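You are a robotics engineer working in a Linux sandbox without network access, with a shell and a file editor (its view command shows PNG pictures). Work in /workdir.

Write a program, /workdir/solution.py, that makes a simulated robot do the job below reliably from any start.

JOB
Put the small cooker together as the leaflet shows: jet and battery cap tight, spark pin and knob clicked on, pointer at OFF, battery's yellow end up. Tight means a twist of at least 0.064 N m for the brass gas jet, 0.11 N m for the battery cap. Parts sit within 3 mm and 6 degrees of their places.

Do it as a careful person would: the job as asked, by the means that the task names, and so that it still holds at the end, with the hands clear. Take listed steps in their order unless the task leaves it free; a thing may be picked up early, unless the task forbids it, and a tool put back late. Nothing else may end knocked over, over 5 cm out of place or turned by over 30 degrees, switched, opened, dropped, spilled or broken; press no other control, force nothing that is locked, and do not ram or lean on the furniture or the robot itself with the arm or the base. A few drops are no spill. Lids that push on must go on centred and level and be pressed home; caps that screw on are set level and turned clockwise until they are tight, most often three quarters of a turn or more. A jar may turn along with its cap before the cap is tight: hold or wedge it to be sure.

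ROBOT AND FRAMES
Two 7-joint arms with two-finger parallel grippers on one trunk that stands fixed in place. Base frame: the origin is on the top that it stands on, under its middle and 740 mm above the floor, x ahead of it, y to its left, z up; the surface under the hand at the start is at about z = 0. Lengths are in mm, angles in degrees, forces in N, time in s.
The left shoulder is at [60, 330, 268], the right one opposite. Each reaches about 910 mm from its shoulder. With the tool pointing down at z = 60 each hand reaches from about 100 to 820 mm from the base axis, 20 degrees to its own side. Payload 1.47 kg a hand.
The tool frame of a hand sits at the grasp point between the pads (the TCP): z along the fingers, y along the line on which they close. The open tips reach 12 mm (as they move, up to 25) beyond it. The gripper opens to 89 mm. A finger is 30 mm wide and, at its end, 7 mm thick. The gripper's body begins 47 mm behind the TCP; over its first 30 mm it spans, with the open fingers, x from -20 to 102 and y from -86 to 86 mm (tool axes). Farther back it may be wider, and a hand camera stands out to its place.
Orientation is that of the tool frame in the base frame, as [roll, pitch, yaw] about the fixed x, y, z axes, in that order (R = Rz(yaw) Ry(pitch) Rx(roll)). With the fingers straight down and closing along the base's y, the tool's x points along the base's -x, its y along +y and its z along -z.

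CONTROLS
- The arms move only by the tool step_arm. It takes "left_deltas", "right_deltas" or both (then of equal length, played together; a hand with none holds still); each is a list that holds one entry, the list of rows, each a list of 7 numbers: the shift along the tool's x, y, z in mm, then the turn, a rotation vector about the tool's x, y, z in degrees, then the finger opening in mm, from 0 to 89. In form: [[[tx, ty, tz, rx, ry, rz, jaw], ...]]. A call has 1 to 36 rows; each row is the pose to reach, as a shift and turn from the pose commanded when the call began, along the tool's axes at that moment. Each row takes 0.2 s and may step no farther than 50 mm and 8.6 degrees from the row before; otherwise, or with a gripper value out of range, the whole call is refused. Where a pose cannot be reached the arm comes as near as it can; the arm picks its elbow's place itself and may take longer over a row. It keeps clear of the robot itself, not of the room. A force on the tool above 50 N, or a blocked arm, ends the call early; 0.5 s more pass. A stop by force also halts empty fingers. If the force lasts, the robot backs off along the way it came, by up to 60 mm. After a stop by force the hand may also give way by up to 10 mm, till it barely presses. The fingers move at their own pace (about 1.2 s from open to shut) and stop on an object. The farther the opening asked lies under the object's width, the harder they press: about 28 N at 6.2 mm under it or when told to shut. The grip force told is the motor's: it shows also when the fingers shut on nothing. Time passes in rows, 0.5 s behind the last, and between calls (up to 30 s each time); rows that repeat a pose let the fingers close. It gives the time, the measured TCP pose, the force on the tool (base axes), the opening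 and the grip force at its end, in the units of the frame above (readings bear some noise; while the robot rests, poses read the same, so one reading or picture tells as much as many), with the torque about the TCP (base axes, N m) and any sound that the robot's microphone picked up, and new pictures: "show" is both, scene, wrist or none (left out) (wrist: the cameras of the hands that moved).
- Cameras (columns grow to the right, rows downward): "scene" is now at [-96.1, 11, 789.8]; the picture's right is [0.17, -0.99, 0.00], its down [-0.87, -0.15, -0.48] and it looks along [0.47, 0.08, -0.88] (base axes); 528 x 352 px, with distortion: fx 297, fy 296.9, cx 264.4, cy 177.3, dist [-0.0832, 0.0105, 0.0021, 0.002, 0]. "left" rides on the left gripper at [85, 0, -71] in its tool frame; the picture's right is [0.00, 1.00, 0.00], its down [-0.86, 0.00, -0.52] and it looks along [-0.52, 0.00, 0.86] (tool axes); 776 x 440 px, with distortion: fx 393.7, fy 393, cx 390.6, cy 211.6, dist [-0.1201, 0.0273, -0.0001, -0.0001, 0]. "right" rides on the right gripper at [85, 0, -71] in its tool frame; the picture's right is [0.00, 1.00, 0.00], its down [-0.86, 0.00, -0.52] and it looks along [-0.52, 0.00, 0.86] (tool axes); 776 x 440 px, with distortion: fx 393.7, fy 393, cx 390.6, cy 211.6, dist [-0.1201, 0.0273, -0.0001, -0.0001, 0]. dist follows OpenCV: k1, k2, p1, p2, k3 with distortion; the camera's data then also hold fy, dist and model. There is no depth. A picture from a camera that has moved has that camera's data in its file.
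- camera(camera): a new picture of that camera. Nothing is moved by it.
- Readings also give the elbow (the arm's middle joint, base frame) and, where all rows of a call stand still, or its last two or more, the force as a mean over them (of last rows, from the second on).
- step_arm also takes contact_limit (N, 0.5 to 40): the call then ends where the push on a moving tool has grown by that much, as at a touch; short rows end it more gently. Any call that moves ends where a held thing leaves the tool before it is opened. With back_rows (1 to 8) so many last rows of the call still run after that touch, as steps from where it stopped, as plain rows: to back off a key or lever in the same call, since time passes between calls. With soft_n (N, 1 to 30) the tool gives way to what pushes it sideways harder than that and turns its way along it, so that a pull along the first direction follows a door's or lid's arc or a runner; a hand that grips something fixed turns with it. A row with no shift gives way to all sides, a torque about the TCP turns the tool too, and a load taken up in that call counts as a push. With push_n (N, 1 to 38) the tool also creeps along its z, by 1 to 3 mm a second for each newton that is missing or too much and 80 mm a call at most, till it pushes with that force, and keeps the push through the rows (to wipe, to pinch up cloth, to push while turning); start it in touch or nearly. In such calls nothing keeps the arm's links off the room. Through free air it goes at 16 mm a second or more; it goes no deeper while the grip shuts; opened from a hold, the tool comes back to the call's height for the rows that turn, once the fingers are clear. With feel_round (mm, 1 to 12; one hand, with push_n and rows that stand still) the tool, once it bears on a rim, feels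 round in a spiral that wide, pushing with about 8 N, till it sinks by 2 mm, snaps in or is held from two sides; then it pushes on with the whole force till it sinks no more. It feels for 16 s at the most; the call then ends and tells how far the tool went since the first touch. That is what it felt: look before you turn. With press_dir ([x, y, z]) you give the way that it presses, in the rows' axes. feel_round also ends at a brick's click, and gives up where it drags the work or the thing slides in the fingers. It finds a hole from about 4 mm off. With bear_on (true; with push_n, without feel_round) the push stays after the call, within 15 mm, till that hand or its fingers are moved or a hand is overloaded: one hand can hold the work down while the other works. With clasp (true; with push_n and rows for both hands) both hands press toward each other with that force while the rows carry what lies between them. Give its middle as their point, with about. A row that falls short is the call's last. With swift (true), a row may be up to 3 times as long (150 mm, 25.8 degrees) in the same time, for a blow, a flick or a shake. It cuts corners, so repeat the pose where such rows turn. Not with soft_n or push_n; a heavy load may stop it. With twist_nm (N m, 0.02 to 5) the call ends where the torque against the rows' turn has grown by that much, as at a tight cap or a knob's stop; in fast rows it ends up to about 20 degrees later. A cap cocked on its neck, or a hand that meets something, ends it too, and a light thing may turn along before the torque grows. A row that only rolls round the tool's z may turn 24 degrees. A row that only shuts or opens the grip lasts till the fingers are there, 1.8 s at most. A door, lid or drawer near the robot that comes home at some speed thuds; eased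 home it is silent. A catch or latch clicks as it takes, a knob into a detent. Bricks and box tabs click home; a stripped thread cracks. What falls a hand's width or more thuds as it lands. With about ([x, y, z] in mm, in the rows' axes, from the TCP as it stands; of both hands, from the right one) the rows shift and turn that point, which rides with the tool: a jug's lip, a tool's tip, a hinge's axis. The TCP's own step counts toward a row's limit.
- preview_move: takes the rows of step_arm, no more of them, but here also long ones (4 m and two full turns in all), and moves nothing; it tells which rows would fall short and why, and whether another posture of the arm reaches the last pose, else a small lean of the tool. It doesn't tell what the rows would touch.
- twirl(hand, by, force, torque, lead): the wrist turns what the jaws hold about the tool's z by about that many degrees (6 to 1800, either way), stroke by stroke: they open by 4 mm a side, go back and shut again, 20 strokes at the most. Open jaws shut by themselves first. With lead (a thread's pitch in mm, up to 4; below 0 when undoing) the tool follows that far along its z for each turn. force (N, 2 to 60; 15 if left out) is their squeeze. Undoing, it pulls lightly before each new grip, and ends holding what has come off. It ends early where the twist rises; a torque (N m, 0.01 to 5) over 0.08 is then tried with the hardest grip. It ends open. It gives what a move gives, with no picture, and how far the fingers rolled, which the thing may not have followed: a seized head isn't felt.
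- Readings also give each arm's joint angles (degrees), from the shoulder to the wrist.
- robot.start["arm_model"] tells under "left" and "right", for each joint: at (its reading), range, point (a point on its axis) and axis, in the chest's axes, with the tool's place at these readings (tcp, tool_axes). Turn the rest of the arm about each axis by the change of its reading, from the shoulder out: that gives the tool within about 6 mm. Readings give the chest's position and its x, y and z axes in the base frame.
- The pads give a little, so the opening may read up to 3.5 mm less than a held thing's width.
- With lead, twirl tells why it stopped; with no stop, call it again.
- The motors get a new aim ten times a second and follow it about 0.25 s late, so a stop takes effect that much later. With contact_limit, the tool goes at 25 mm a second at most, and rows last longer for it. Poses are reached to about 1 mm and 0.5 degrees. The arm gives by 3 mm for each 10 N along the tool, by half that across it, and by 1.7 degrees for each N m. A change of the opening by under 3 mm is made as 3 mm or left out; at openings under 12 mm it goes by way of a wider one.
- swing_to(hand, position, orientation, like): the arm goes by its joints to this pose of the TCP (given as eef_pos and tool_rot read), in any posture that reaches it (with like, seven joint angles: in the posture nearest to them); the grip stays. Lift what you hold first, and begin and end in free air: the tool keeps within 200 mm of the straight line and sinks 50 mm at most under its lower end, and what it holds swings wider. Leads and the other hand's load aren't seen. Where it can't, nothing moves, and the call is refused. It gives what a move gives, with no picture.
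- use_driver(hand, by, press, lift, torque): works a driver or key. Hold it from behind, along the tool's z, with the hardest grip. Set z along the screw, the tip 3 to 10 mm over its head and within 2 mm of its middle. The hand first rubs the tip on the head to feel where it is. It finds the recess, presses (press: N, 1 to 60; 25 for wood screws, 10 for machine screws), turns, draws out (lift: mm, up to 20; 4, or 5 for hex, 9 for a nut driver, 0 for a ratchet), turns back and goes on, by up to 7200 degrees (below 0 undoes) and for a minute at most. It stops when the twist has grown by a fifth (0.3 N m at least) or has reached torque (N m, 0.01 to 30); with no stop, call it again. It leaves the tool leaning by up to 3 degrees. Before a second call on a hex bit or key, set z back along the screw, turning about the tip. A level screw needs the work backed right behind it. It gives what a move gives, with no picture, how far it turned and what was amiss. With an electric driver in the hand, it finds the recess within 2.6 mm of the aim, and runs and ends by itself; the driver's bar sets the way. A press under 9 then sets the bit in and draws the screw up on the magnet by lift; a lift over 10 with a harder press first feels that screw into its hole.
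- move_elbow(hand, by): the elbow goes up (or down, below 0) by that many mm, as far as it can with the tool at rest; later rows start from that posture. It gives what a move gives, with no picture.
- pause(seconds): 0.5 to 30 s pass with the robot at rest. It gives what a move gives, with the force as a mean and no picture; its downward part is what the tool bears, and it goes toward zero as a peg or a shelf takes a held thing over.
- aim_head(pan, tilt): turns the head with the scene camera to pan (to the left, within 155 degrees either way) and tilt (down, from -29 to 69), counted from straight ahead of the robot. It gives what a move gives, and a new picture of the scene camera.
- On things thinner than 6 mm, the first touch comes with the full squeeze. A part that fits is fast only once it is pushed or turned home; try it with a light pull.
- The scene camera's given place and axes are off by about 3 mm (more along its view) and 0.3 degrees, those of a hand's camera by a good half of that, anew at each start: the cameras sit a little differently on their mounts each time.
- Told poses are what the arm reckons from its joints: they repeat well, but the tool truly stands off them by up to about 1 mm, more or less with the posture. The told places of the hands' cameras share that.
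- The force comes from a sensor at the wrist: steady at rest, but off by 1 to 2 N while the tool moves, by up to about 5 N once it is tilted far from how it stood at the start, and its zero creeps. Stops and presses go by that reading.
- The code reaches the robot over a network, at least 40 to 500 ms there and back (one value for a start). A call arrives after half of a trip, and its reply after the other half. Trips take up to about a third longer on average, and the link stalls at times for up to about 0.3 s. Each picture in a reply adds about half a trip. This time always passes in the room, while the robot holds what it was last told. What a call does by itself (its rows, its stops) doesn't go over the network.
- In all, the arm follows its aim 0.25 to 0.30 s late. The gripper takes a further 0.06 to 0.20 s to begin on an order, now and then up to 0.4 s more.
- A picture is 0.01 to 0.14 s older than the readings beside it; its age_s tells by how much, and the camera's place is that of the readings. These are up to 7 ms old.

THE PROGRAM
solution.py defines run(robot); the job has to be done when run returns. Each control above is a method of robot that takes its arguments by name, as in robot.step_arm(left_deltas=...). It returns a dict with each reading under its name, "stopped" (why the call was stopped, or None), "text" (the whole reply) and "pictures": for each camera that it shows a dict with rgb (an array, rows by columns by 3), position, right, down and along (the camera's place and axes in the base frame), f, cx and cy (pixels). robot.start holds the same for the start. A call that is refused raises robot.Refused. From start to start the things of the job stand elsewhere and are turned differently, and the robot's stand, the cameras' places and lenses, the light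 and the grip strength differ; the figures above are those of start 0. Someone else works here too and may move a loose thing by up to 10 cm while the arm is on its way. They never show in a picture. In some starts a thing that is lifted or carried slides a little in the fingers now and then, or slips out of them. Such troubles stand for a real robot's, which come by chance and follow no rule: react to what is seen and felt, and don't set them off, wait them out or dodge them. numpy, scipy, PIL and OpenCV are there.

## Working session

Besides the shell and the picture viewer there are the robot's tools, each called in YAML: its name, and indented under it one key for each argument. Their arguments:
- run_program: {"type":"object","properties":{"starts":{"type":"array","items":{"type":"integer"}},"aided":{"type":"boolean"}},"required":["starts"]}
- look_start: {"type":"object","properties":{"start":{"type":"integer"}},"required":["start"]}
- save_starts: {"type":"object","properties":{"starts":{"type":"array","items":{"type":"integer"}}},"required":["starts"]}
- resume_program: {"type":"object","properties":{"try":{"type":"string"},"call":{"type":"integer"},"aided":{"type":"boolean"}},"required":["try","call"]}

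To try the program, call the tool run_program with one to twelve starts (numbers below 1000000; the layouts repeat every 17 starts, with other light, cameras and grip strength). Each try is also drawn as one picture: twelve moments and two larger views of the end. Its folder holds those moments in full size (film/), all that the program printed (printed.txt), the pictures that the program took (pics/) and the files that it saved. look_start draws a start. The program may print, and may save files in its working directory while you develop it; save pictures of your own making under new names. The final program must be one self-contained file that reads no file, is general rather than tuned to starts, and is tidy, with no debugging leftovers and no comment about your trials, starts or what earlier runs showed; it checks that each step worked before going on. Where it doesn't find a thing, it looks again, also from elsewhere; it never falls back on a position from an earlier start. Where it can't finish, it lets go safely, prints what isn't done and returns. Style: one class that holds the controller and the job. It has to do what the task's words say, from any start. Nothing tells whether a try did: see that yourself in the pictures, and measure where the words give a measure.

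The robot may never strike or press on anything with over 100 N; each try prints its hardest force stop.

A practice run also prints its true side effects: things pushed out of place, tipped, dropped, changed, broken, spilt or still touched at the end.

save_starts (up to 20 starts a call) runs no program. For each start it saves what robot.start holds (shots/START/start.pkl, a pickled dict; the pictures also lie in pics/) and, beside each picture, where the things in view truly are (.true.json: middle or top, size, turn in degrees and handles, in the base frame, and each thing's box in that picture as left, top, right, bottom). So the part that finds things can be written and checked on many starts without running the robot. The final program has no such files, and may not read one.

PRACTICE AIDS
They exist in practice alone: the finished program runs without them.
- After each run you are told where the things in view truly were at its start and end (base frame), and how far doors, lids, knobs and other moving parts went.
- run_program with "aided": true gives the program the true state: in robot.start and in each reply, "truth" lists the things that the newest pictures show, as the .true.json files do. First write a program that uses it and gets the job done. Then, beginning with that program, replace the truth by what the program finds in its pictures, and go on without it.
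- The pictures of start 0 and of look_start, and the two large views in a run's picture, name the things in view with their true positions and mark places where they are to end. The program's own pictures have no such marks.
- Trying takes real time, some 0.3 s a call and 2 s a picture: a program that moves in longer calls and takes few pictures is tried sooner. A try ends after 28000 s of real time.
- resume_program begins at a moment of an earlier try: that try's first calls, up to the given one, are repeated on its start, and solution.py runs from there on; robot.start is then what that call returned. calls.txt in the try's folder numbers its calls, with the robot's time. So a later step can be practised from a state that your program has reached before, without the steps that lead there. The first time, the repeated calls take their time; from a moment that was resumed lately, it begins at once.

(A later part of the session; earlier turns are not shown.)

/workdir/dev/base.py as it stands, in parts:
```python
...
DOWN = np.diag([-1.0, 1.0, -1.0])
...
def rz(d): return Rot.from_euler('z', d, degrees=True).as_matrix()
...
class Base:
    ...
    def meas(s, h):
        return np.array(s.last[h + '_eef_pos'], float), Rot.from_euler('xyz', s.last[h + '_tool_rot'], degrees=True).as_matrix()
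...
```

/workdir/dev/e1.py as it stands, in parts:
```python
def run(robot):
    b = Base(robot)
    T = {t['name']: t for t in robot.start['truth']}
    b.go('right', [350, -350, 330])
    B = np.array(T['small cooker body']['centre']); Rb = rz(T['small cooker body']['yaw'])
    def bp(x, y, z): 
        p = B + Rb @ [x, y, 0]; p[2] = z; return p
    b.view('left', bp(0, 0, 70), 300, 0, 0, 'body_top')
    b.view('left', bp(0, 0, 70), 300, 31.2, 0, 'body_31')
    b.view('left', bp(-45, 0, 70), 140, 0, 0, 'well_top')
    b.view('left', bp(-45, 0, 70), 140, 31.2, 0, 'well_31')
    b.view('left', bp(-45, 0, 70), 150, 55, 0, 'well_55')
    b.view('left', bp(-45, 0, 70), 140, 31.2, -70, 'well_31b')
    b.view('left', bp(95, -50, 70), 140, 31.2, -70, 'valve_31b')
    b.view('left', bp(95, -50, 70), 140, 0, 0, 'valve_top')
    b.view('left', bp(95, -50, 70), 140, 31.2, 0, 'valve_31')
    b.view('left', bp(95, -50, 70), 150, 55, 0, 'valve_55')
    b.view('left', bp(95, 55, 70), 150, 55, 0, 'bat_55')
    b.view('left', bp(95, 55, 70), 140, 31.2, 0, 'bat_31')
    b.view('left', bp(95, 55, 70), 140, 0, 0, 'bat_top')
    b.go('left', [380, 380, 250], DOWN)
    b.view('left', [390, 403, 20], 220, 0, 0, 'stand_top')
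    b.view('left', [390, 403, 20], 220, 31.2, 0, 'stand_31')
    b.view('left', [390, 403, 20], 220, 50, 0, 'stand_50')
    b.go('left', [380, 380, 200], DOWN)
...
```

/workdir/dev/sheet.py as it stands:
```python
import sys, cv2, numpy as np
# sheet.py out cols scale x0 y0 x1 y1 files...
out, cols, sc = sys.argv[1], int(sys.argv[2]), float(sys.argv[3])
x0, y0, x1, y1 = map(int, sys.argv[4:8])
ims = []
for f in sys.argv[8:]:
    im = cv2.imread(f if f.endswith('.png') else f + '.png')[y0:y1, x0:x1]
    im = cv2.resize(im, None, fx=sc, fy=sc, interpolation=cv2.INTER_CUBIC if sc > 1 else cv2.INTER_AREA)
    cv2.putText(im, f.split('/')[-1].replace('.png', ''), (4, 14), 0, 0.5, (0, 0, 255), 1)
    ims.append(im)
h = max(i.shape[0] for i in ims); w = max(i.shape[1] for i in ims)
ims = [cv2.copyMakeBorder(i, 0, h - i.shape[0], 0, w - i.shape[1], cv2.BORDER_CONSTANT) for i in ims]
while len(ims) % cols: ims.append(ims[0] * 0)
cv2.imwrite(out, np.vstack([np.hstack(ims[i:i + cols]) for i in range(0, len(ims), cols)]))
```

View /tmp/a.png

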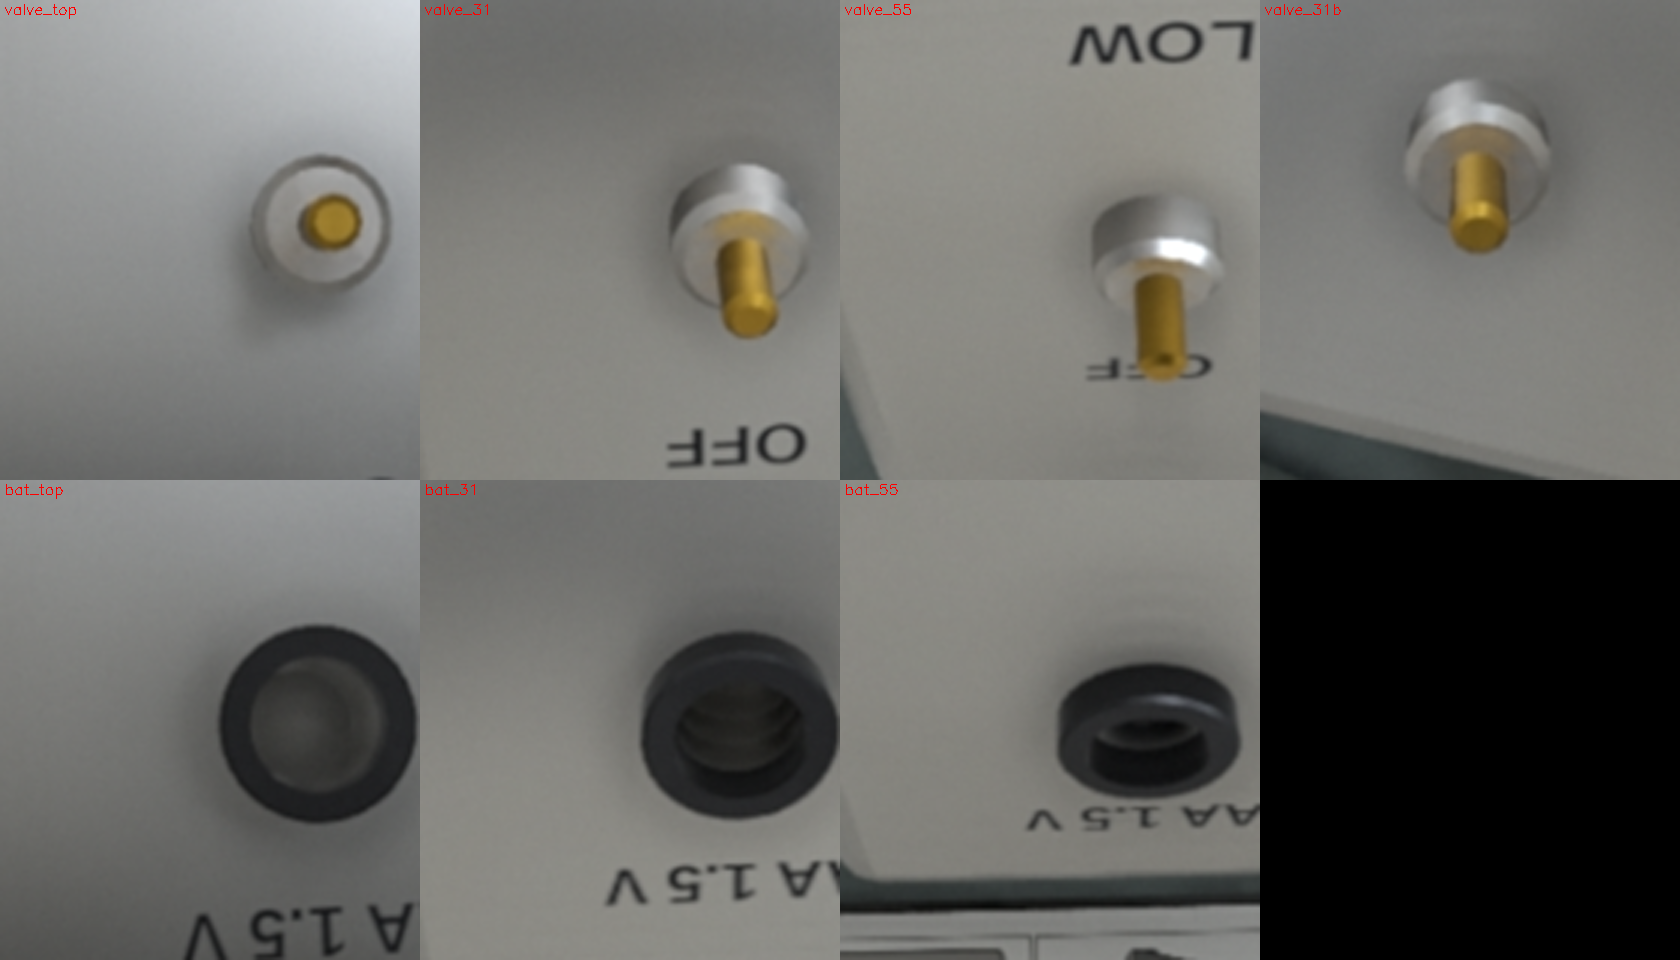

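View /tmp/b.png

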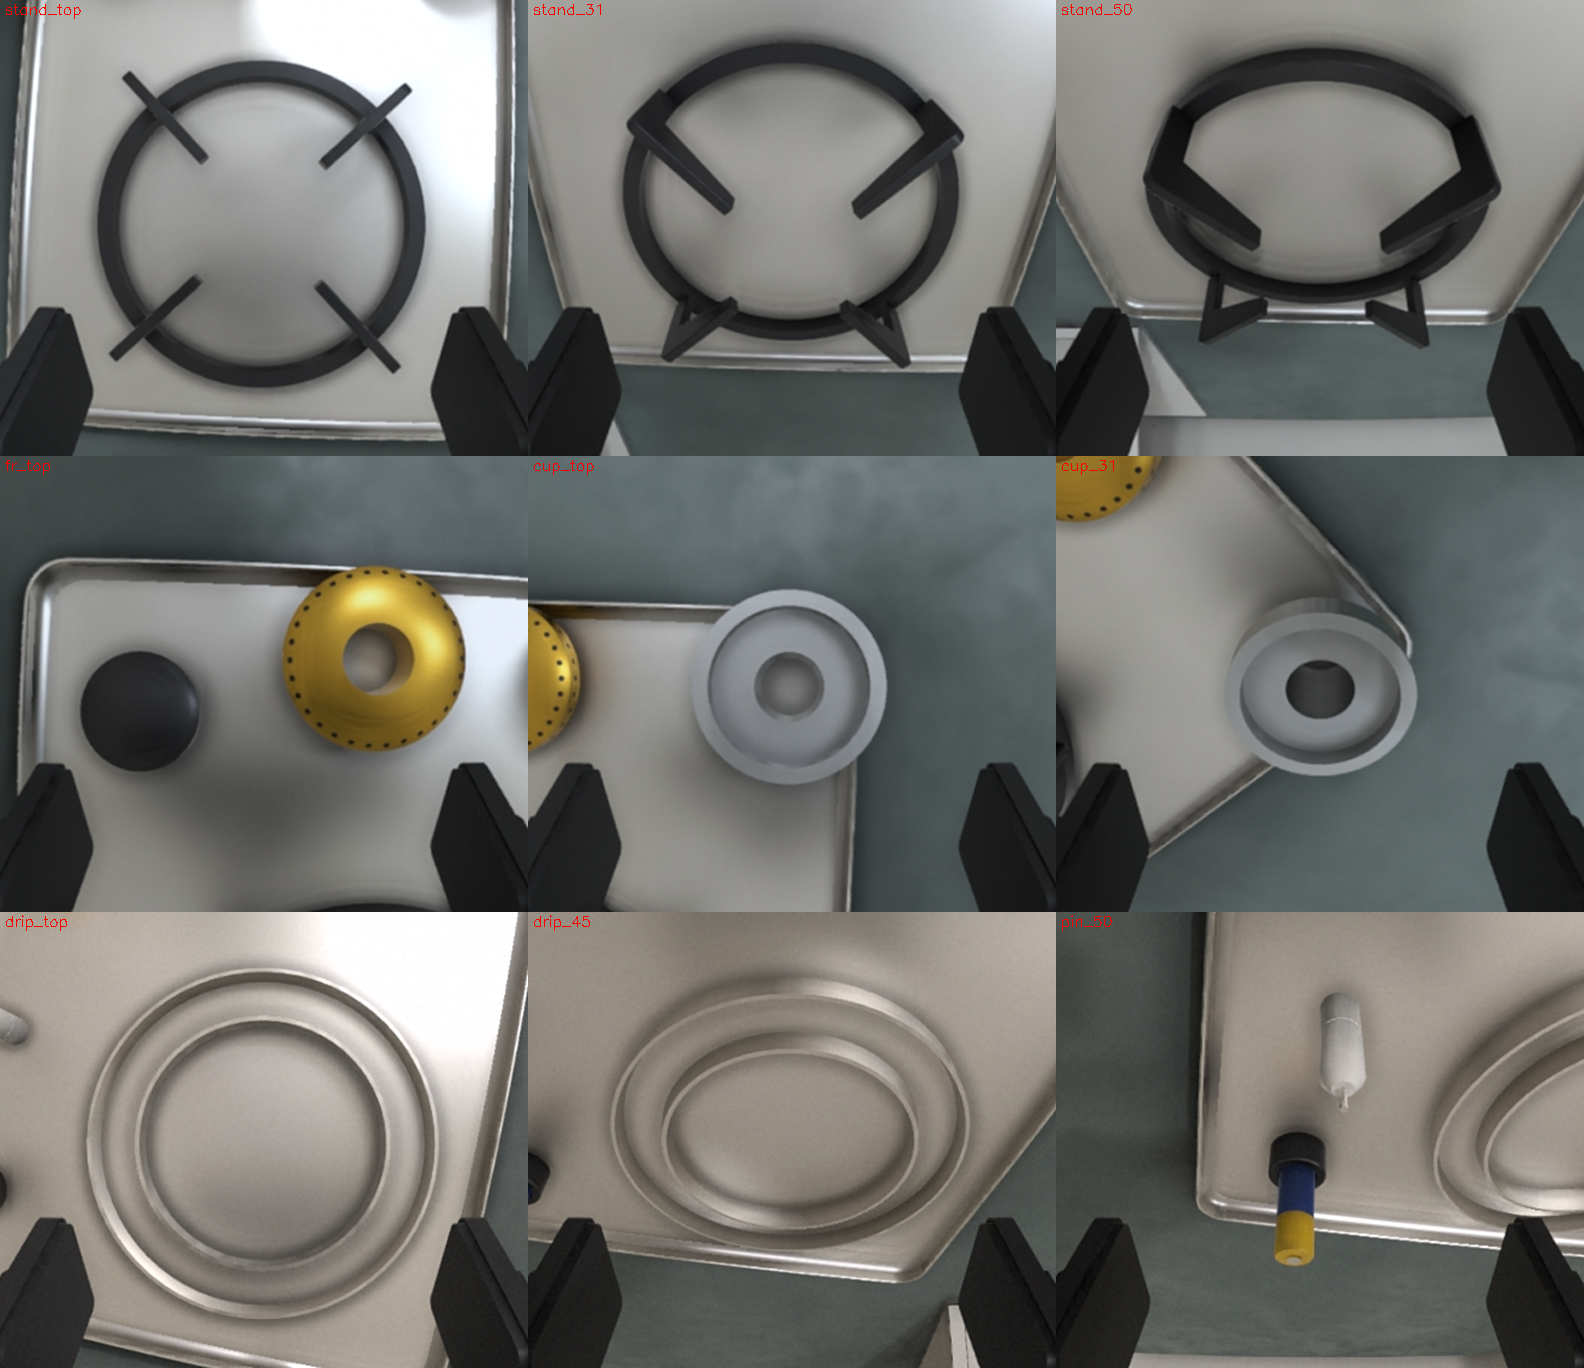

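```bash
cd /workdir/runs/004_start0; python3 /workdir/dev/sheet.py /tmp/a.png 2 2 200 0 600 320 pin_50 pin_50b jet_31 jet_top; 
cat > /workdir/dev/geo.py <<'E'
import numpy as np, cv2, pickle
def load(n): return pickle.load(open(n+'.pkl','rb'))['pic']
def KD(p): return np.array([[p['f'],0,p['cx']],[0,p.get('fy',p['f']),p['cy']],[0,0,1.]]), np.array(p.get('dist',[0]*5),float)
def axes(p): return np.array([p['right'],p['down'],p['along']],float)
def rays(p,uv):
    K,D=KD(p); uv=np.asarray(uv,float).reshape(-1,1,2)
    n=cv2.undistortPointsIter(uv,K,D,None,None,(3,30,1e-9)).reshape(-1,2)
    d=np.c_[n,np.ones(len(n))]@axes(p)
    return d/np.linalg.norm(d,axis=1)[:,None]
def proj(p,X):
    X=np.asarray(X,float); c=(X-p['position'])@axes(p).T
    x,y=c[...,0]/c[...,2],c[...,1]/c[...,2]
    k1,k2,p1,p2,k3=p['dist']; r2=x*x+y*y; g=1+r2*(k1+r2*(k2+r2*k3))
    return np.stack([p['f']*(x*g+2*p1*x*y+p2*(r2+2*x*x))+p['cx'], p['fy']*(y*g+p1*(r2+2*y*y)+2*p2*x*y)+p['cy']],-1)
def tri(obs):
    A=np.zeros((3,3));b=np.zeros(3)
    for p,uv in obs:
        d=rays(p,uv)[0];M=np.eye(3)-np.outer(d,d);A+=M;b+=M@p['position']
    X=np.linalg.solve(A,b)
    return X,[np.round(proj(p,X)-uv,1) for p,uv in obs]
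def plane(p,uv,z):
    d=rays(p,uv); return p['position']+d*((z-p['position'][2])/d[:,2])[:,None]
E
cat > /tmp/t.py <<'E'
import sys; sys.path.insert(0,'/workdir/dev')
from geo import *
W=[load(n) for n in ['well_top','well_31','well_55','well_31b']]
def w(i,x,y): return (W[i],np.array([(x-760*(i%2)+.5)/2-.5+200,(y-640*(i//2)+.5)/2-.5+50]))
a=np.radians(-87);Rb=np.array([[np.cos(a),-np.sin(a),0],[np.sin(a),np.cos(a),0],[0,0,1]])
def rep(n,r): print(n,np.round(r[0],1),np.round(Rb.T@(r[0]-[281,82,0]),1),r[1])
rep('stud',tri([w(0,447,320),w(1,1210,306),w(2,442,941),w(3,1159,885)]))
rep('boss',tri([w(0,445,320),w(1,1207,284),w(2,441,907),w(3,1158,866)]))
rep('post',tri([w(0,456,514),w(1,1210,451),w(2,439,1025),w(3,1347,931)]))
V=[load(n) for n in ['valve_top','valve_31','valve_55','valve_31b','bat_top','bat_31','bat_55']]
def v(i,x,y): return (V[i],np.array([(x-420*(i%4)+.5)/3-.5+320,(y-480*(i//4)+.5)/3-.5+130]))
rep('spindle',tri([v(0,336,222),v(1,750,319),v(2,1163,369),v(3,1479,234)]))
rep('vboss',tri([v(0,324,224),v(1,741,257),v(2,1160,279),v(3,1478,175)]))
rep('neck',tri([v(4,319,724),v(5,741,738),v(6,1150,749)]))
E
python3 /tmp/t.py
```

```text
stud [278.1 138.4  65.3] [-56.5   0.1  65.3] [array([ 0.6, -0.3]), array([ 0.5, -0.6]), array([-0.1, -0.5]), array([0.8, 1.5])]
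boss [278.1 138.5  56.9] [-56.6   0.   56.9] [array([ 0.1, -0.3]), array([ 0.8, -0.6]), array([-0.3, -0.2]), array([0.8, 1. ])]
post [315.2 140.3  62.3] [-56.4  37.2  62.3] [array([0.3, 0.1]), array([ 0.5, -0.7]), array([ 0.2, -0.4]), array([0.3, 1.5])]
spindle [233.   -4.1  90.7] [ 83.4 -52.4  90.7] [array([-0.6, -0.3]), array([ 0.8, -0.7]), array([ 0.4, -0.2]), array([0.8, 1.1])]
vboss [233.   -4.   78.3] [ 83.4 -52.4  78.3] [array([-0.1, -0.2]), array([ 0.8, -1. ]), array([-0.1, -0. ]), array([0.8, 1.1])]
neck [340.2   1.4  75.8] [83.6 54.9 75.8] [array([-0.3, -0.1]), array([-0.2,  0.2]), array([ 0.5, -0.1])]
```

View /tmp/a.png

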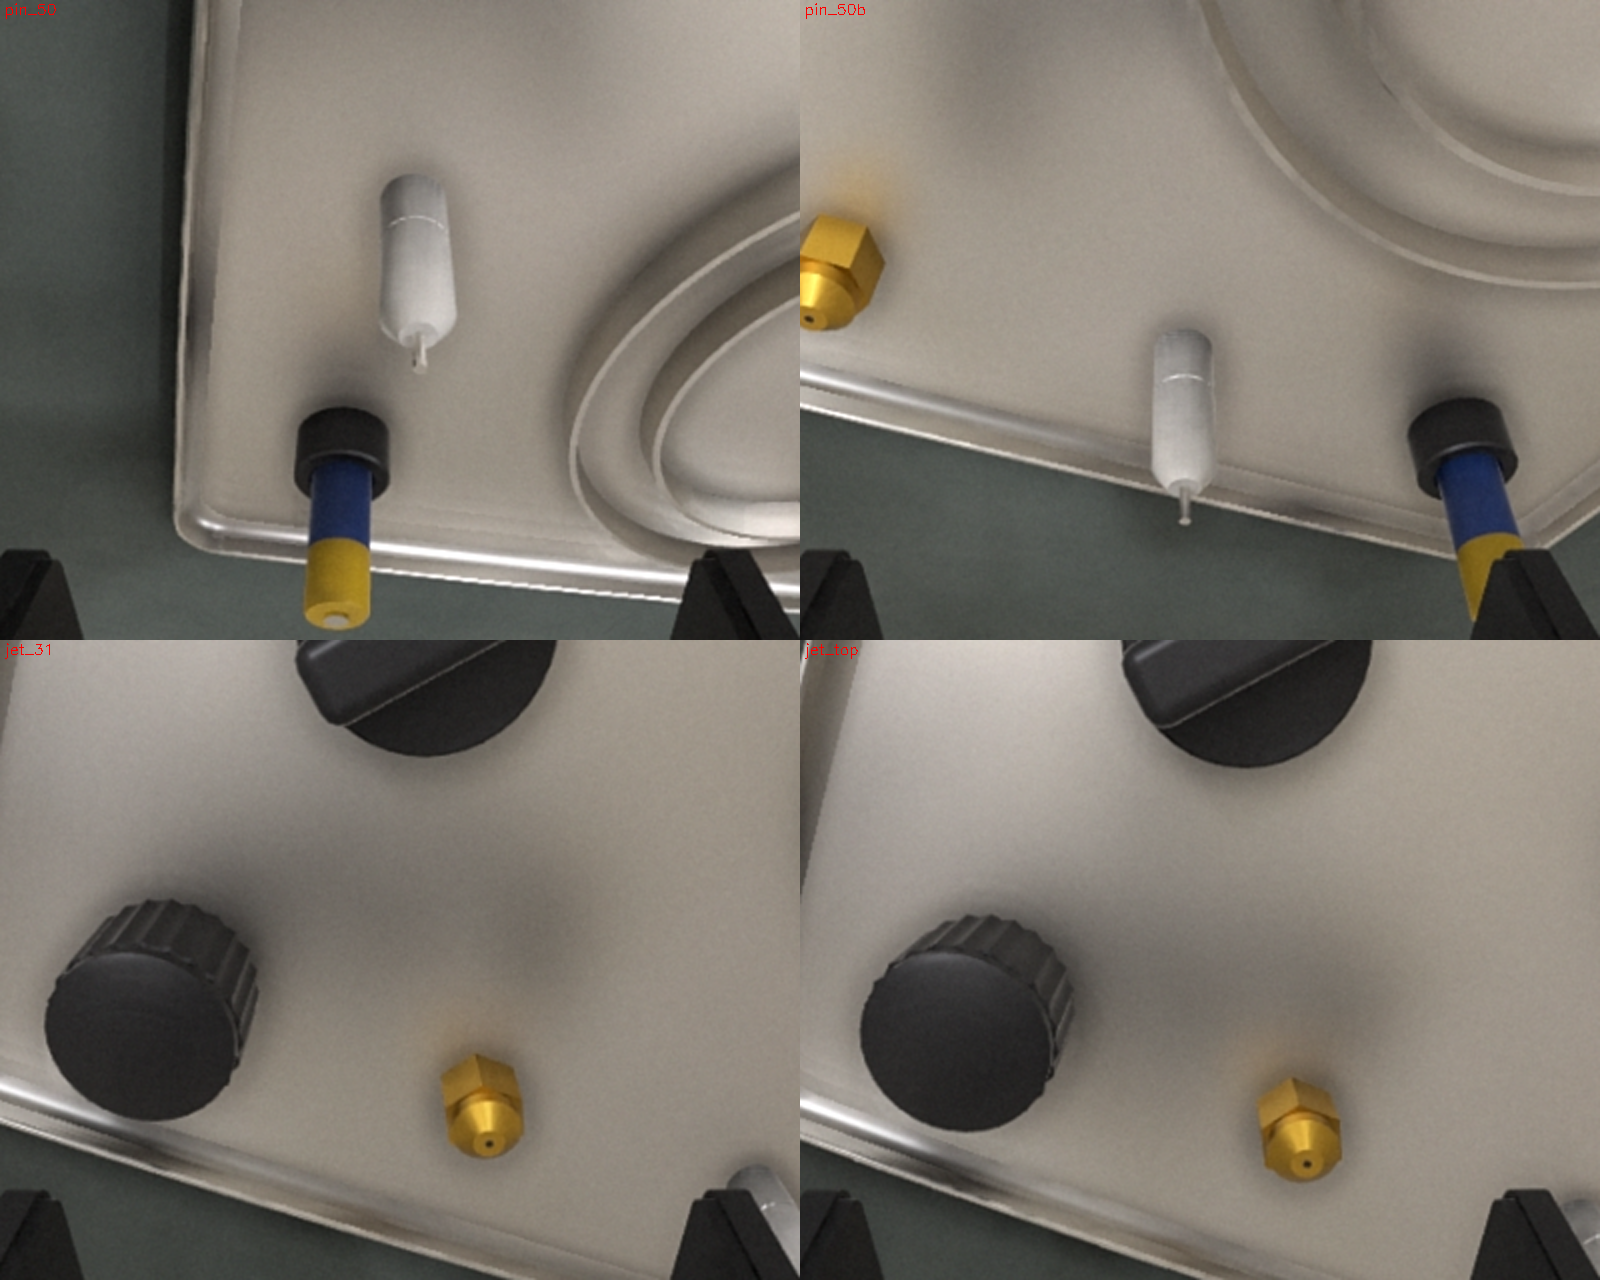

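```bash
cd /workdir; cat > dev/kin.py <<'E'
import numpy as np, pickle
from scipy.spatial.transform import Rotation as Rot
class Chain:
    def __init__(s, start, h):
        m = start['arm_model'][h]
        c = np.array(start['chest position']); A = np.array(start['chest axes']).T
        s.at = np.array(m['at']); s.rng = np.array(m['range'])
        s.pt = np.array(m['point']) @ A.T + c; s.ax = np.array(m['axis']) @ A.T
        s.ax /= np.linalg.norm(s.ax, axis=1)[:, None]
        s.tcp = A @ np.array(m['tcp']) + c; s.R0 = A @ np.array(m['tool_axes']).T
    def fk(s, q):
        R = np.eye(3); t = np.zeros(3); P = []; Ax = []
        for i in range(7):
            P.append(R @ s.pt[i] + t); Ax.append(R @ s.ax[i])
            Ri = Rot.from_rotvec(s.ax[i] * np.radians(q[i] - s.at[i])).as_matrix()
            t = t + R @ (s.pt[i] - Ri @ s.pt[i]); R = R @ Ri
        return R @ s.tcp + t, R @ s.R0, np.array(P), np.array(Ax)
E
cat > /tmp/t.py <<'E'
import sys; sys.path.insert(0,'/workdir/dev')
from geo import *; from kin import *
np.set_printoptions(precision=2,suppress=True,linewidth=150)
s=pickle.load(open('shots/0/start.pkl','rb'))
for h in ('left','right'):
    c=Chain(s,h); p,R,P,A=c.fk(np.zeros(7)); print(h,p,'\n',R,'\n',np.c_[P,A])
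c=Chain(s,'right')
for q in ([27.4, -64.0, -51.5, 181.0, -51.5, 63.2, -71.8],[22.5, -59.5, -55.2, 179.5, -46.7, 59.1, -82.3],[29.8, -56.0, -57.2, 177.6, -44.5, 58.5, -86.2]):
    p,R,P,A=c.fk(q); print(p,P[3],P[4],np.linalg.norm(P[4]-P[0]))
print(plane(s['pictures']['right'],[(68,311),(380,316),(0,190)],0))
print(plane(s['pictures']['left'],[(745,298),(100,300),(776,240)],0))
print(plane(s['pictures']['scene'],[(463,107),(490,230),(115,66),(10,265),(380,320),(275,305),(285,262)],0))
E
python3 /tmp/t.py
```

```text
left [ -41.06  330.03 1150.45] 
 [[-1.  0.  0.]
 [-0. -1. -0.]
 [ 0. -0.  1.]] 
 [[  59.8   330.    268.1     0.      0.     -1.  ]
 [  59.8   330.    268.1     0.      1.      0.  ]
 [  59.84  330.04  561.18   -0.      0.     -1.  ]
 [ 112.32  330.02  561.08    0.      1.     -0.  ]
 [  34.79  330.    903.6    -0.     -0.     -1.  ]
 [  34.79  330.    903.6    -0.      1.      0.  ]
 [ -41.1   329.98 1000.65   -0.      0.     -1.  ]]
right [ -41.05 -329.98 1150.28] 
 [[-1.  0.  0.]
 [-0. -1.  0.]
 [ 0.  0.  1.]] 
 [[  59.8  -330.    268.1     0.      0.      1.  ]
 [  59.8  -330.    268.1     0.      1.      0.  ]
 [  59.83 -329.94  561.14   -0.      0.      1.  ]
 [ 112.39 -330.    561.11   -0.      1.     -0.  ]
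 [  34.89 -329.95  903.53   -0.      0.      1.  ]
 [  34.89 -329.95  903.53   -0.      1.     -0.  ]
 [ -41.11 -330.   1000.48    0.      0.      1.  ]]
[ 242.02 -342.26   68.78] [-142.38 -481.09  425.94] [ 174.98 -379.62  315.29] 133.9953844094058
[ 240.69 -347.26   64.5 ] [-142.9  -460.64  442.64] [ 175.97 -400.08  308.79] 141.64095051269385
[ 240.08 -331.36   61.81] [-115.26 -481.13  455.53] [ 190.99 -394.62  307.27] 151.39606472326963
[[ 728.23 -581.28    0.  ]
 [ 722.5  -152.73    0.  ]
 [ 540.29 -579.66    0.  ]]
[[ 724.48  765.29    0.  ]
 [ 722.48 -338.2     0.  ]
 [ 601.15  755.81    0.  ]]
[[ 736.72 -578.24    0.  ]
 [ 266.86 -585.65    0.  ]
 [ 722.86  757.25    0.  ]
 [ -66.68  736.23    0.  ]
 [ -18.41 -263.05    0.  ]
 [ -24.76   -3.11    0.  ]
 [  84.97  -12.7     0.  ]]
```

```bash
cd /workdir; cat >> dev/kin.py <<'E'

def RZ(a):
    a = np.radians(np.asarray(a, float)); c, s, o = np.cos(a), np.sin(a), np.zeros_like(a)
    return np.stack([np.stack([c, -s, o], -1), np.stack([s, c, o], -1), np.stack([o, o, o + 1], -1)], -2)
def RY(a):
    a = np.radians(np.asarray(a, float)); c, s, o = np.cos(a), np.sin(a), np.zeros_like(a)
    return np.stack([np.stack([c, o, s], -1), np.stack([o, o + 1, o], -1), np.stack([-s, o, c], -1)], -2)
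def unit(v): return v / np.linalg.norm(v, axis=-1, keepdims=True)
class Arm:
    def __init__(s, start, h):
        c = Chain(start, h); tcp, s.R0, P, A = c.fk(np.zeros(7))
        s.sign = np.sign(A[:, 1] + A[:, 2]); s.rng = c.rng
        s.S = P[0]; s.e = (P[3] - P[0]) * [1, 0, 1]; s.f = (P[4] - P[3]) * [1, 0, 1]; s.t = (tcp - P[4]) * [1, 0, 1]
    def fk(s, q):
        q = np.asarray(q, float) * s.sign
        R3 = RZ(q[..., 0]) @ RY(q[..., 1]) @ RZ(q[..., 2]); R4 = R3 @ RY(q[..., 3]); R6 = R4 @ RZ(q[..., 4]) @ RY(q[..., 5])
        E = s.S + R3 @ s.e; W = E + R4 @ s.f; p = W + R6 @ s.t
        return p, R6 @ RZ(q[..., 6]) @ s.R0, E, W
    def ik(s, p, R, step=3):
        q7 = np.arange(-174, 175, step, dtype=float)
        R6 = R @ s.R0.T @ RZ(-q7); d = p - R6 @ s.t - s.S; L = np.linalg.norm(d, axis=1); u = d / L[:, None]
        le, lf = np.linalg.norm(s.e), np.linalg.norm(s.f)
        with np.errstate(invalid='ignore'):
            q4 = np.degrees(np.arccos((L * L - le * le - lf * lf) / (2 * le * lf)) + np.arctan2(s.e[0], s.e[2]) - np.arctan2(s.f[0], s.f[2]))
            w3 = s.e + RY(q4) @ s.f; beta = np.degrees(np.arctan2(w3[:, 0], w3[:, 2])); al = np.radians(q4 - beta)
            a6 = R6[:, :, 1]; ua = (u * a6).sum(1); m = a6 - ua[:, None] * u; lm = np.linalg.norm(m, axis=1); m /= lm[:, None]
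            c = -ua / np.tan(al) / lm; out = []
            for sg in (1, -1):
                v = c[:, None] * m + sg * np.sqrt(1 - c * c)[:, None] * np.cross(u, m)
                R3 = np.stack([v, np.cross(u, v), u], -1) @ RY(-beta)
                M = (R3 @ RY(q4)).transpose(0, 2, 1) @ R6
                q5 = np.degrees(np.arctan2(-M[:, 0, 1], M[:, 1, 1])); q6 = np.degrees(np.arctan2(-M[:, 2, 0], M[:, 2, 2]))
                for b in (1, -1):
                    q2 = b * np.degrees(np.arccos(R3[:, 2, 2])); q1 = np.degrees(np.arctan2(b * R3[:, 1, 2], b * R3[:, 0, 2])); q3 = np.degrees(np.arctan2(b * R3[:, 2, 1], -b * R3[:, 2, 0]))
                    out.append(np.stack([q1, q2, q3, q4, q5, q6, q7], 1) * s.sign)
            q = np.vstack(out)
            return q[((q > s.rng[:, 0] + 1) & (q < s.rng[:, 1] - 1)).all(1)]
E
cat > /tmp/t.py <<'E'
import sys; sys.path.insert(0,'/workdir/dev')
from kin import *
np.set_printoptions(precision=0,suppress=True,linewidth=170)
s=pickle.load(open('shots/0/start.pkl','rb'))
a=Arm(s,'right'); DOWN=np.diag([-1.,1,-1])
for p in ([190,-330,20],[190,-330,170],[260,-330,20]):
    q=a.ik(np.array(p,float),RZ(90)@DOWN,12); P,R,E,W=a.fk(q)
    print(p,len(q),np.abs(P-p).max())
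    k=(E[:,2]>430)&(np.abs(q[:,2])<90)
    print(np.c_[q,E,W][k])
E
python3 /tmp/t.py
```

```text
[190, -330, 20] 28 8.055080888880184e-05
[[ -83.  -25.   60.  174. -129.  -28. -162.   93. -225.  545.  213. -402.  267.]
 [ -76.  -19.   57.  172. -139.  -24. -150.   86. -253.  554.  228. -396.  267.]
 [ -69.  -15.   53.  170. -147.  -22. -138.   83. -274.  560.  241. -386.  267.]
 [ -60.  -11.   47.  169. -156.  -21. -126.   82. -291.  562.  251. -375.  267.]
 [ -47.   -9.   38.  168. -164.  -20. -114.   81. -305.  564.  259. -361.  267.]
 [ -27.   -7.   23.  167. -172.  -19. -102.   81. -318.  565.  264. -346.  267.]
 [  27.   -7.  -23.  167.  172.  -19.  -78.   81. -342.  565.  264. -314.  267.]
 [  47.   -9.  -38.  168.  164.  -20.  -66.   81. -355.  564.  259. -299.  267.]
 [  60.  -11.  -47.  169.  156.  -21.  -54.   82. -369.  562.  251. -285.  267.]
 [  69.  -15.  -53.  170.  147.  -22.  -42.   83. -386.  560.  241. -274.  267.]
 [  76.  -19.  -57.  172.  139.  -24.  -30.   86. -407.  554.  228. -264.  267.]
 [  83.  -25.  -60.  174.  129.  -28.  -18.   93. -435.  545.  213. -258.  267.]
 [  90.  -34.  -66.  176.  119.  -36.   -6.  107. -476.  523.  198. -254.  267.]
 [  97.  -52.  -75.  179.  106.  -52.    6.  138. -545.  458.  182. -254.  267.]]
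[190, -330, 170] 49 9.218818809131335e-05
[[ -83.  -63.   40.  163. -144.  -76. -162.   63.  -86.  438.  213. -402.  417.]
 [ -71.  -54.   36.  162. -149.  -70. -150.   21. -118.  473.  228. -396.  417.]
 [ -59.  -47.   32.  160. -155.  -65. -138.  -11. -156.  499.  241. -386.  417.]
 [ -46.  -42.   26.  159. -161.  -61. -126.  -35. -198.  518.  251. -375.  417.]
 [ -32.  -38.   18.  158. -167.  -59. -114.  -51. -242.  530.  259. -361.  417.]
 [ -16.  -35.   10.  158. -173.  -57. -102.  -60. -286.  537.  264. -346.  417.]
 [  16.  -35.  -10.  158.  173.  -57.  -78.  -60. -374.  537.  264. -314.  417.]
 [  32.  -38.  -18.  158.  167.  -59.  -66.  -51. -418.  530.  259. -299.  417.]
 [  46.  -42.  -26.  159.  161.  -61.  -54.  -35. -462.  518.  251. -285.  417.]
 [  59.  -47.  -32.  160.  155.  -65.  -42.  -11. -504.  499.  241. -274.  417.]
 [  71.  -54.  -36.  162.  149.  -70.  -30.   21. -542.  473.  228. -264.  417.]
 [  83.  -63.  -40.  163.  144.  -76.  -18.   63. -574.  438.  213. -258.  417.]]
[260, -330, 20] 38 8.076898646436348e-05
[[  73.   22.  -89.  159. -131.  -29. -150.  141. -241.  540.  298. -396.  267.]
 [  70.   16.  -83.  157. -142.  -26. -138.  138. -267.  548.  311. -386.  267.]
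 [  64.   12.  -74.  156. -152.  -24. -126.  137. -286.  552.  321. -375.  267.]
 [  54.    8.  -60.  154. -161.  -23. -114.  137. -303.  554.  329. -361.  267.]
 [  34.    6.  -37.  154. -171.  -22. -102.  137. -317.  555.  334. -346.  267.]
 [ -34.    6.   37.  154.  171.  -22.  -78.  137. -343.  555.  334. -314.  267.]
 [ -54.    8.   60.  154.  161.  -23.  -66.  137. -357.  554.  329. -299.  267.]
 [ -64.   12.   74.  156.  152.  -24.  -54.  137. -374.  552.  321. -285.  267.]
 [ -70.   16.   83.  157.  142.  -26.  -42.  138. -393.  548.  311. -274.  267.]
 [ -73.   22.   89.  159.  131.  -29.  -30.  141. -419.  540.  298. -264.  267.]
 [-105.  -30.   88.  161. -120.  -36. -162.  148. -203.  522.  283. -402.  267.]
 [ 105.  -30.  -88.  161.  120.  -36.  -18.  148. -457.  522.  283. -258.  267.]
 [ 105.  -47.  -87.  164.  107.  -50.   -6.  165. -522.  470.  268. -254.  267.]
 [ -38.  -35.   61.  179.   59.   35.   54.  -26. -204.  524.  199. -285.  267.]
 [  38.  -35.  -61.  179.  -59.   35.  126.  -26. -456.  524.  199. -375.  267.]]
```

```bash
cd /workdir; cat > dev/e1.py <<'E'
np.set_printoptions(precision=0, suppress=True, linewidth=170)
def run(robot):
    b = Base(robot)
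    A = {h: Arm(robot.start, h) for h in ('left', 'right')}
    def J(h): return np.array(b.last[h + '_joint angles'])
    def swing(h, p, yaw, flip):
        R = rz(yaw) @ DOWN; p = np.array(p, float)
        q = A[h].ik(p, R); _, _, E, W = A[h].fk(q)
        u = unit((p - A[h].S)[:2]); side = (E - A[h].S)[:, :2] @ [-u[1], u[0]]
        c = np.abs(side) + 1000 * ((np.abs(q[:, 4]) > 90) != flip) + 1000 * (np.abs(q[:, 2]) > 90) + 1000 * (E[:, 2] < 400) + 5 * np.maximum(0, np.abs(q[:, [4, 6]]) - 160).sum(1)
        k = c.argmin()
        try:
            t0 = b.last['t']
            b.last = robot.swing_to(hand=h, position=list(p), orientation=list(Rot.from_matrix(R).as_euler('xyz', degrees=True)), like=list(q[k]))
            b.cmd[h] = (p, R)
            print('swing', h, p, yaw, 'want', q[k], round(c[k]), 'got', J(h), np.round(b.meas(h)[0] - p, 1), b.last['stopped'], round(b.last['t'] - t0, 1))
            return True
        except robot.Refused as e:
            print('swing', h, p, yaw, 'want', q[k], 'REFUSED', e)
    def prev(h, dz):
        o = robot.preview_move(**{h + '_deltas': [[[0, 0, dz * k / 4, 0, 0, 0, 89] for k in range(1, 5)]]})
        print('   preview', {k: v for k, v in o.items() if k not in ('truth', 'pictures')})
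    def go(h, p=None, R=None, **kw):
        b.go(h, p, R, **kw); print('   go', p, J(h), b.last[h + '_elbow'], b.last['t'])
    swing('right', [400, -330, 200], 90, False)
    print(b.last['text'])
    go('right', hold=10); go('right', [400, -330, 100]); go('right', R=rz(0) @ DOWN, ang=20); go('right', R=rz(90) @ DOWN, ang=8); go('right', [400, -330, 200])
    for yaw in (180, 135, 90, 0):
        if swing('right', [190, -330, 130], yaw, True):
            prev('right', 115); go('right', [190, -330, 60]); go('right', hold=10); go('right', [190, -330, 130])
    swing('right', [400, -330, 200], 90, False)
    for p in ([84, 458], [142, 420], [180, 342], [132, 210], [49, 194]):
        az = np.degrees(np.arctan2(p[1] - 330, p[0] - 60))
        for yaw in (180, 135, 90):
            if swing('left', p + [130], az + yaw, True):
                prev('left', 115)
E
cat dev/base.py dev/kin.py dev/e1.py > solution.py
```

```text
(no output)
```

run_program:
  starts: [0]

```text
start 0: the program ran to its end; ended at 68 s after 41 calls; force stops 0; side effects: none; picture: runs/005_start0/film.png
truly, at the start (base frame, mm): small cooker body middle [281.0, 82.0, 45.0], turned -87.0 degrees; burner cup middle [225.0, 508.0, 25.0], turned -27.0 degrees; drip ring middle [380.0, -249.0, 10.0], turned -102.0 degrees; brass flame ring middle [222.0, 401.0, 14.0], turned 79.0 degrees; burner crown middle [238.0, 327.0, 13.0], turned -92.0 degrees; round pot stand middle [387.0, 403.0, 29.0], turned -92.0 degrees; knob collar middle [223.0, -148.0, 9.0], turned -176.0 degrees; ignition battery middle [400.0, -371.0, 29.0], turned -102.0 degrees; brass gas jet middle [263.0, -341.0, 14.0], turned 78.0 degrees; spark pin middle [331.0, -356.0, 26.0], turned 78.0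 degrees; flame knob middle [235.0, -259.0, 18.0], turned -52.0 degrees; battery cap middle [200.0, -328.0, 17.0], turned 78.0 degrees; fittings tray middle [320.0, -267.0, 9.0], turned -102.0 degrees; leaflet middle [622.0, 71.0, 133.0], turned -87.0 degrees
truly, at the end (base frame, mm): small cooker body middle [281.0, 82.0, 45.0], turned -87.0 degrees; drip ring middle [380.0, -249.0, 10.0], turned -102.0 degrees; round pot stand middle [387.0, 403.0, 29.0], turned -92.0 degrees; knob collar middle [223.0, -148.0, 9.0], turned -176.0 degrees; ignition battery middle [400.0, -371.0, 29.0], turned -102.0 degrees; brass gas jet middle [263.0, -341.0, 14.0], turned 78.0 degrees; spark pin middle [331.0, -356.0, 26.0], turned 78.0 degrees; flame knob middle [235.0, -259.0, 18.0], turned -52.0 degrees; battery cap middle [200.0, -328.0, 17.0], turned 78.0 degrees; fittings tray middle [320.0, -267.0, 9.0], turned -102.0 degrees; burner tray middle [341.0, 405.0, 7.0], turned -92.0 degrees
bot's body; short by 31.0 mm and 0.0 degrees; no clear posture reaches the last pose from here; it does with the tool turned by [-11.0, 10.0, 0.0] degrees about the base axes)"}
swing left [142. 420. 130.] 137.66300076606714 want [-32. -33. -10. 163. 173. -49. 102.] REFUSED it found no way there; nothing moved
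swing left [180. 342. 130.] 185.71059313749964 want [  21.  -35.  -16.  164.  168.  -50. -159.] REFUSED it found no way there; nothing moved
swing left [180. 342. 130.] 140.71059313749964 want [ 10. -33. -10. 164. 173. -49. 147.] 105 got [  8. -33.  -8. 164. 174. -49. 146.] [ 0. -0. -0.] None 1.8
   preview {'stopped': None, 'text': "left hand would fall short: row 1, 2, 3, 4 (row 1: the arm would meet the robot's body; short by 4.0 mm and 0.0 degrees; no clear posture reaches the last pose from here; it does with the tool turned by [9.0, 12.0, 0.0] degrees about the base axes)", 'left hand would fall short': "row 1, 2, 3, 4 (row 1: the arm would meet the robot's body; short by 4.0 mm and 0.0 degrees; no clear posture reaches the last pose from here; it does with the tool turned by [9.0, 12.0, 0.0] degrees about the base axes)"}
swing left [180. 342. 130.] 95.71059313749964 want [ -21.  -33.   10.  164. -173.  -49.   78.] REFUSED it found no way there; nothing moved
swing left [132. 210. 130.] 120.96375653207352 want [  30.  -30.   20.  161. -167.  -49.  159.] 102 got [  24.  -31.   23.  161. -164.  -49.  155.] [-0. -0.  0.] None 11.3
   preview {'stopped': None, 'text': 'every row is in reach', 'every row is in reach': ''}
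swing left [132. 210. 130.] 75.96375653207352 want [  42.  -28.   12.  160. -173.  -48.  123.] 101 got [  37.  -29.   15.  160. -170.  -48.  119.] [-0. -0.  0.] None 1.6
   preview {'stopped': None, 'text': 'every row is in reach', 'every row is in reach': ''}
swing left [132. 210. 130.] 30.963756532073518 want [  42.  -28.   12.  160. -173.  -48.   78.] REFUSED it found no way there; nothing moved
swing left [ 49. 194. 130.] 85.37584867157092 want [  66.  -31.   19.  161. -167.  -49.  159.] REFUSED it found no way there; nothing moved
swing left [ 49. 194. 130.] 40.37584867157092 want [  78.  -29.   11.  161. -173.  -48.  123.] 102 got [  72.  -30.   15.  161. -170.  -48.  119.] [-0.  0.  0.] None 1.7
   preview {'stopped': None, 'text': 'every row is in reach', 'every row is in reach': ''}
swing left [ 49. 194. 130.] -4.624151328429079 want [  78.  -29.   11.  161. -173.  -48.   78.] REFUSED it found no way there; nothing moved
```

```bash
cd /workdir; cut -c1-420 $(ls -d runs/*/ | tail -1)printed.txt
```

```text
swing right [ 400. -330.  200.] 90 want [  0. -24.  -0. 145.  -0.  59.  90.] 0 got [  0. -24.  -0. 145.  -0.  59.  90.] [-0.  0.  0.] None 5.4
t: 5.4
left_eef_pos: [361.1, 150.8, 377.6]
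left_tool_rot: [179.9, 0.0, -180.0]
left_force: [-0.1, 0.0, -0.1]
left_ft_torque: [0.0, -0.02, -0.01]
left_width: 88.9
left_grip_force: 0.2
left_joint angles: [62.3, -26.6, -23.2, 115.3, -10.3, 89.5, -138.6]
left_elbow: [36.9, 417.0, 552.1]
right_eef_pos: [399.8, -329.9, 200.0]
right_tool_rot: [179.9, 0.0, -90.0]
right_force: [0.1, -0.2, 0.5]
right_ft_torque: [0.02, 0.01, 0.0]
right_width: 88.9
right_grip_force: 0.0
right_joint angles: [0.5, -23.6, -0.5, 144.7, -0.2, 59.0, 90.1]
right_elbow: [-8.9, -331.1, 558.0]
chest position: [-0.2, -0.0, 268.1]
chest axes: [[1.0, 0.0, 0.0], [0.0, 1.0, 0.0], [0.0, 0.0, 1.0]]
head pan, tilt: [9.8, 61.5]
   go None [  0. -24.  -0. 145.  -0.  59.  90.] [-8.9, -331.1, 558.0] 8.2
   go [400, -330, 100] [  0. -12.  -0. 153.   0.  39.  90.] [50.0, -330.1, 566.0] 9.4
   go None [-17. -13.  17. 154.   6.  39. 175.] [48.1, -310.0, 564.9] 11.1
   go None [ -6. -12.   6. 153.   2.  39.  88.] [50.0, -322.9, 565.0] 14.1
   go [400, -330, 200] [ -6. -24.   6. 145.   3.  59.  88.] [-10.1, -317.0, 557.1] 15.3
swing right [ 190. -330.  130.] 180 want [  28.  -32.  -18.  162.  168.  -49. -159.] 106 got [  32.  -33.  -20.  163.  166.  -50. -155.] [-0.  0.  0.] None 5.5
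   preview {'stopped': None, 'text': 'every row is in reach', 'every row is in reach': ''}
   go [190, -330, 60] [  45.  -22.  -32.  168.  158.  -33. -146.] [31.9, -397.0, 557.1] 21.9
   go None [  45.  -22.  -32.  168.  158.  -33. -146.] [31.0, -397.9, 556.0] 24.7
   go [190, -330, 130] [  46.  -38.  -28.  164.  159.  -52. -144.] [-21.1, -448.0, 529.0] 25.7
swing right [ 190. -330.  130.] 135 want [  16.  -31.  -10.  162.  173.  -48. -123.] 103 got [  20.  -31.  -13.  162.  171.  -49. -120.] [ 0. -0. -0.] None 1.3
   preview {'stopped': None, 'text': 'every row is in reach', 'every row is in reach': ''}
   go [190, -330, 60] [  22.  -18.  -16.  167.  170.  -31. -120.] [28.1, -358.8, 563.0] 28.0
   go None [  22.  -18.  -16.  167.  170.  -31. -120.] [27.0, -359.0, 562.0] 30.8
   go [190, -330, 130] [  20.  -32.  -13.  162.  171.  -49. -120.] [-39.0, -379.0, 543.9] 31.8
swing right [ 190. -330.  130.] 90 want [ 16. -31. -11. 162. 173. -48. -78.] REFUSED it found no way there; nothing moved
swing right [ 190. -330.  130.] 0 want [ -16.  -31.   10.  162. -173.  -48.  -12.] REFUSED it found no way there; nothing moved
swing right [ 400. -330.  200.] 90 want [  0. -24.  -0. 145.  -0.  59.  90.] 0 got [ -1. -24.   1. 145.   1.  59.  89.] [ 0. -0.  0.] None 5.0
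swing left [ 84. 458. 130.] 259.38034472384487 want [ -51.  -32.  -18.  162.  168.  -49. -159.] 106 got [ -46.  -34.  -22.  163.  165.  -50. -155.] [-0.  0.  0.] None 6.3
   preview {'stopped': None, 'text': 'every row is in reach', 'every row is in reach': ''}
swing left [ 84. 458. 130.] 214.38034472384487 want [-63. -31. -10. 162. 173. -48. 147.] 103 got [-64. -31. -10. 162. 173. -48. 146.] [ 0. -0. -0.] None 6.7
   preview {'stopped': None, 'text': 'every row is in reach', 'every row is in reach': ''}
swing left [ 84. 458. 130.] 169.38034472384487 want [-63. -31. -10. 162. 173. -48. 102.] REFUSED it found no way there; nothing moved
swing left [142. 420. 130.] 227.66300076606714 want [ -21.  -34.  -16.  164.  168.  -50. -159.] REFUSED it found no way there; nothing moved
swing left [142. 420. 130.] 182.66300076606714 want [-32. -33. -10. 163. 173. -49. 147.] 105 got [-33. -33.  -9. 163. 174. -49. 146.] [ 1. -0. -0.] None 1.6
   preview {'stopped': None, 'text': "left hand would fall short: row 2, 3, 4 (row 2: the arm would meet the robot's body; short by 31.0 mm and 0.0 degrees; no clear posture reaches the last pose from here; it does with the tool turned by [-11.0, 10.0, 0.0] degrees about the base axes)", 'left hand would fall short': "row 2, 3, 4 (row 2: the arm would meet the robot's body; short by 31.0 mm and 0.0 degrees; no clear 
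swing left [142. 420. 130.] 137.66300076606714 want [-32. -33. -10. 163. 173. -49. 102.] REFUSED it found no way there; nothing moved
swing left [180. 342. 130.] 185.71059313749964 want [  21.  -35.  -16.  164.  168.  -50. -159.] REFUSED it found no way there; nothing moved
swing left [180. 342. 130.] 140.71059313749964 want [ 10. -33. -10. 164. 173. -49. 147.] 105 got [  8. -33.  -8. 164. 174. -49. 146.] [ 0. -0. -0.] None 1.8
   preview {'stopped': None, 'text': "left hand would fall short: row 1, 2, 3, 4 (row 1: the arm would meet the robot's body; short by 4.0 mm and 0.0 degrees; no clear posture reaches the last pose from here; it does with the tool turned by [9.0, 12.0, 0.0] degrees about the base axes)", 'left hand would fall short': "row 1, 2, 3, 4 (row 1: the arm would meet the robot's body; short by 4.0 mm and 0.0 degrees; no clea
swing left [180. 342. 130.] 95.71059313749964 want [ -21.  -33.   10.  164. -173.  -49.   78.] REFUSED it found no way there; nothing moved
swing left [132. 210. 130.] 120.96375653207352 want [  30.  -30.   20.  161. -167.  -49.  159.] 102 got [  24.  -31.   23.  161. -164.  -49.  155.] [-0. -0.  0.] None 11.3
   preview {'stopped': None, 'text': 'every row is in reach', 'every row is in reach': ''}
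swing left [132. 210. 130.] 75.96375653207352 want [  42.  -28.   12.  160. -173.  -48.  123.] 101 got [  37.  -29.   15.  160. -170.  -48.  119.] [-0. -0.  0.] None 1.6
   preview {'stopped': None, 'text': 'every row is in reach', 'every row is in reach': ''}
swing left [132. 210. 130.] 30.963756532073518 want [  42.  -28.   12.  160. -173.  -48.   78.] REFUSED it found no way there; nothing moved
swing left [ 49. 194. 130.] 85.37584867157092 want [  66.  -31.   19.  161. -167.  -49.  159.] REFUSED it found no way there; nothing moved
swing left [ 49. 194. 130.] 40.37584867157092 want [  78.  -29.   11.  161. -173.  -48.  123.] 102 got [  72.  -30.   15.  161. -170.  -48.  119.] [-0.  0.  0.] None 1.7
   preview {'stopped': None, 'text': 'every row is in reach', 'every row is in reach': ''}
swing left [ 49. 194. 130.] -4.624151328429079 want [  78.  -29.   11.  161. -173.  -48.   78.] REFUSED it found no way there; nothing moved
```

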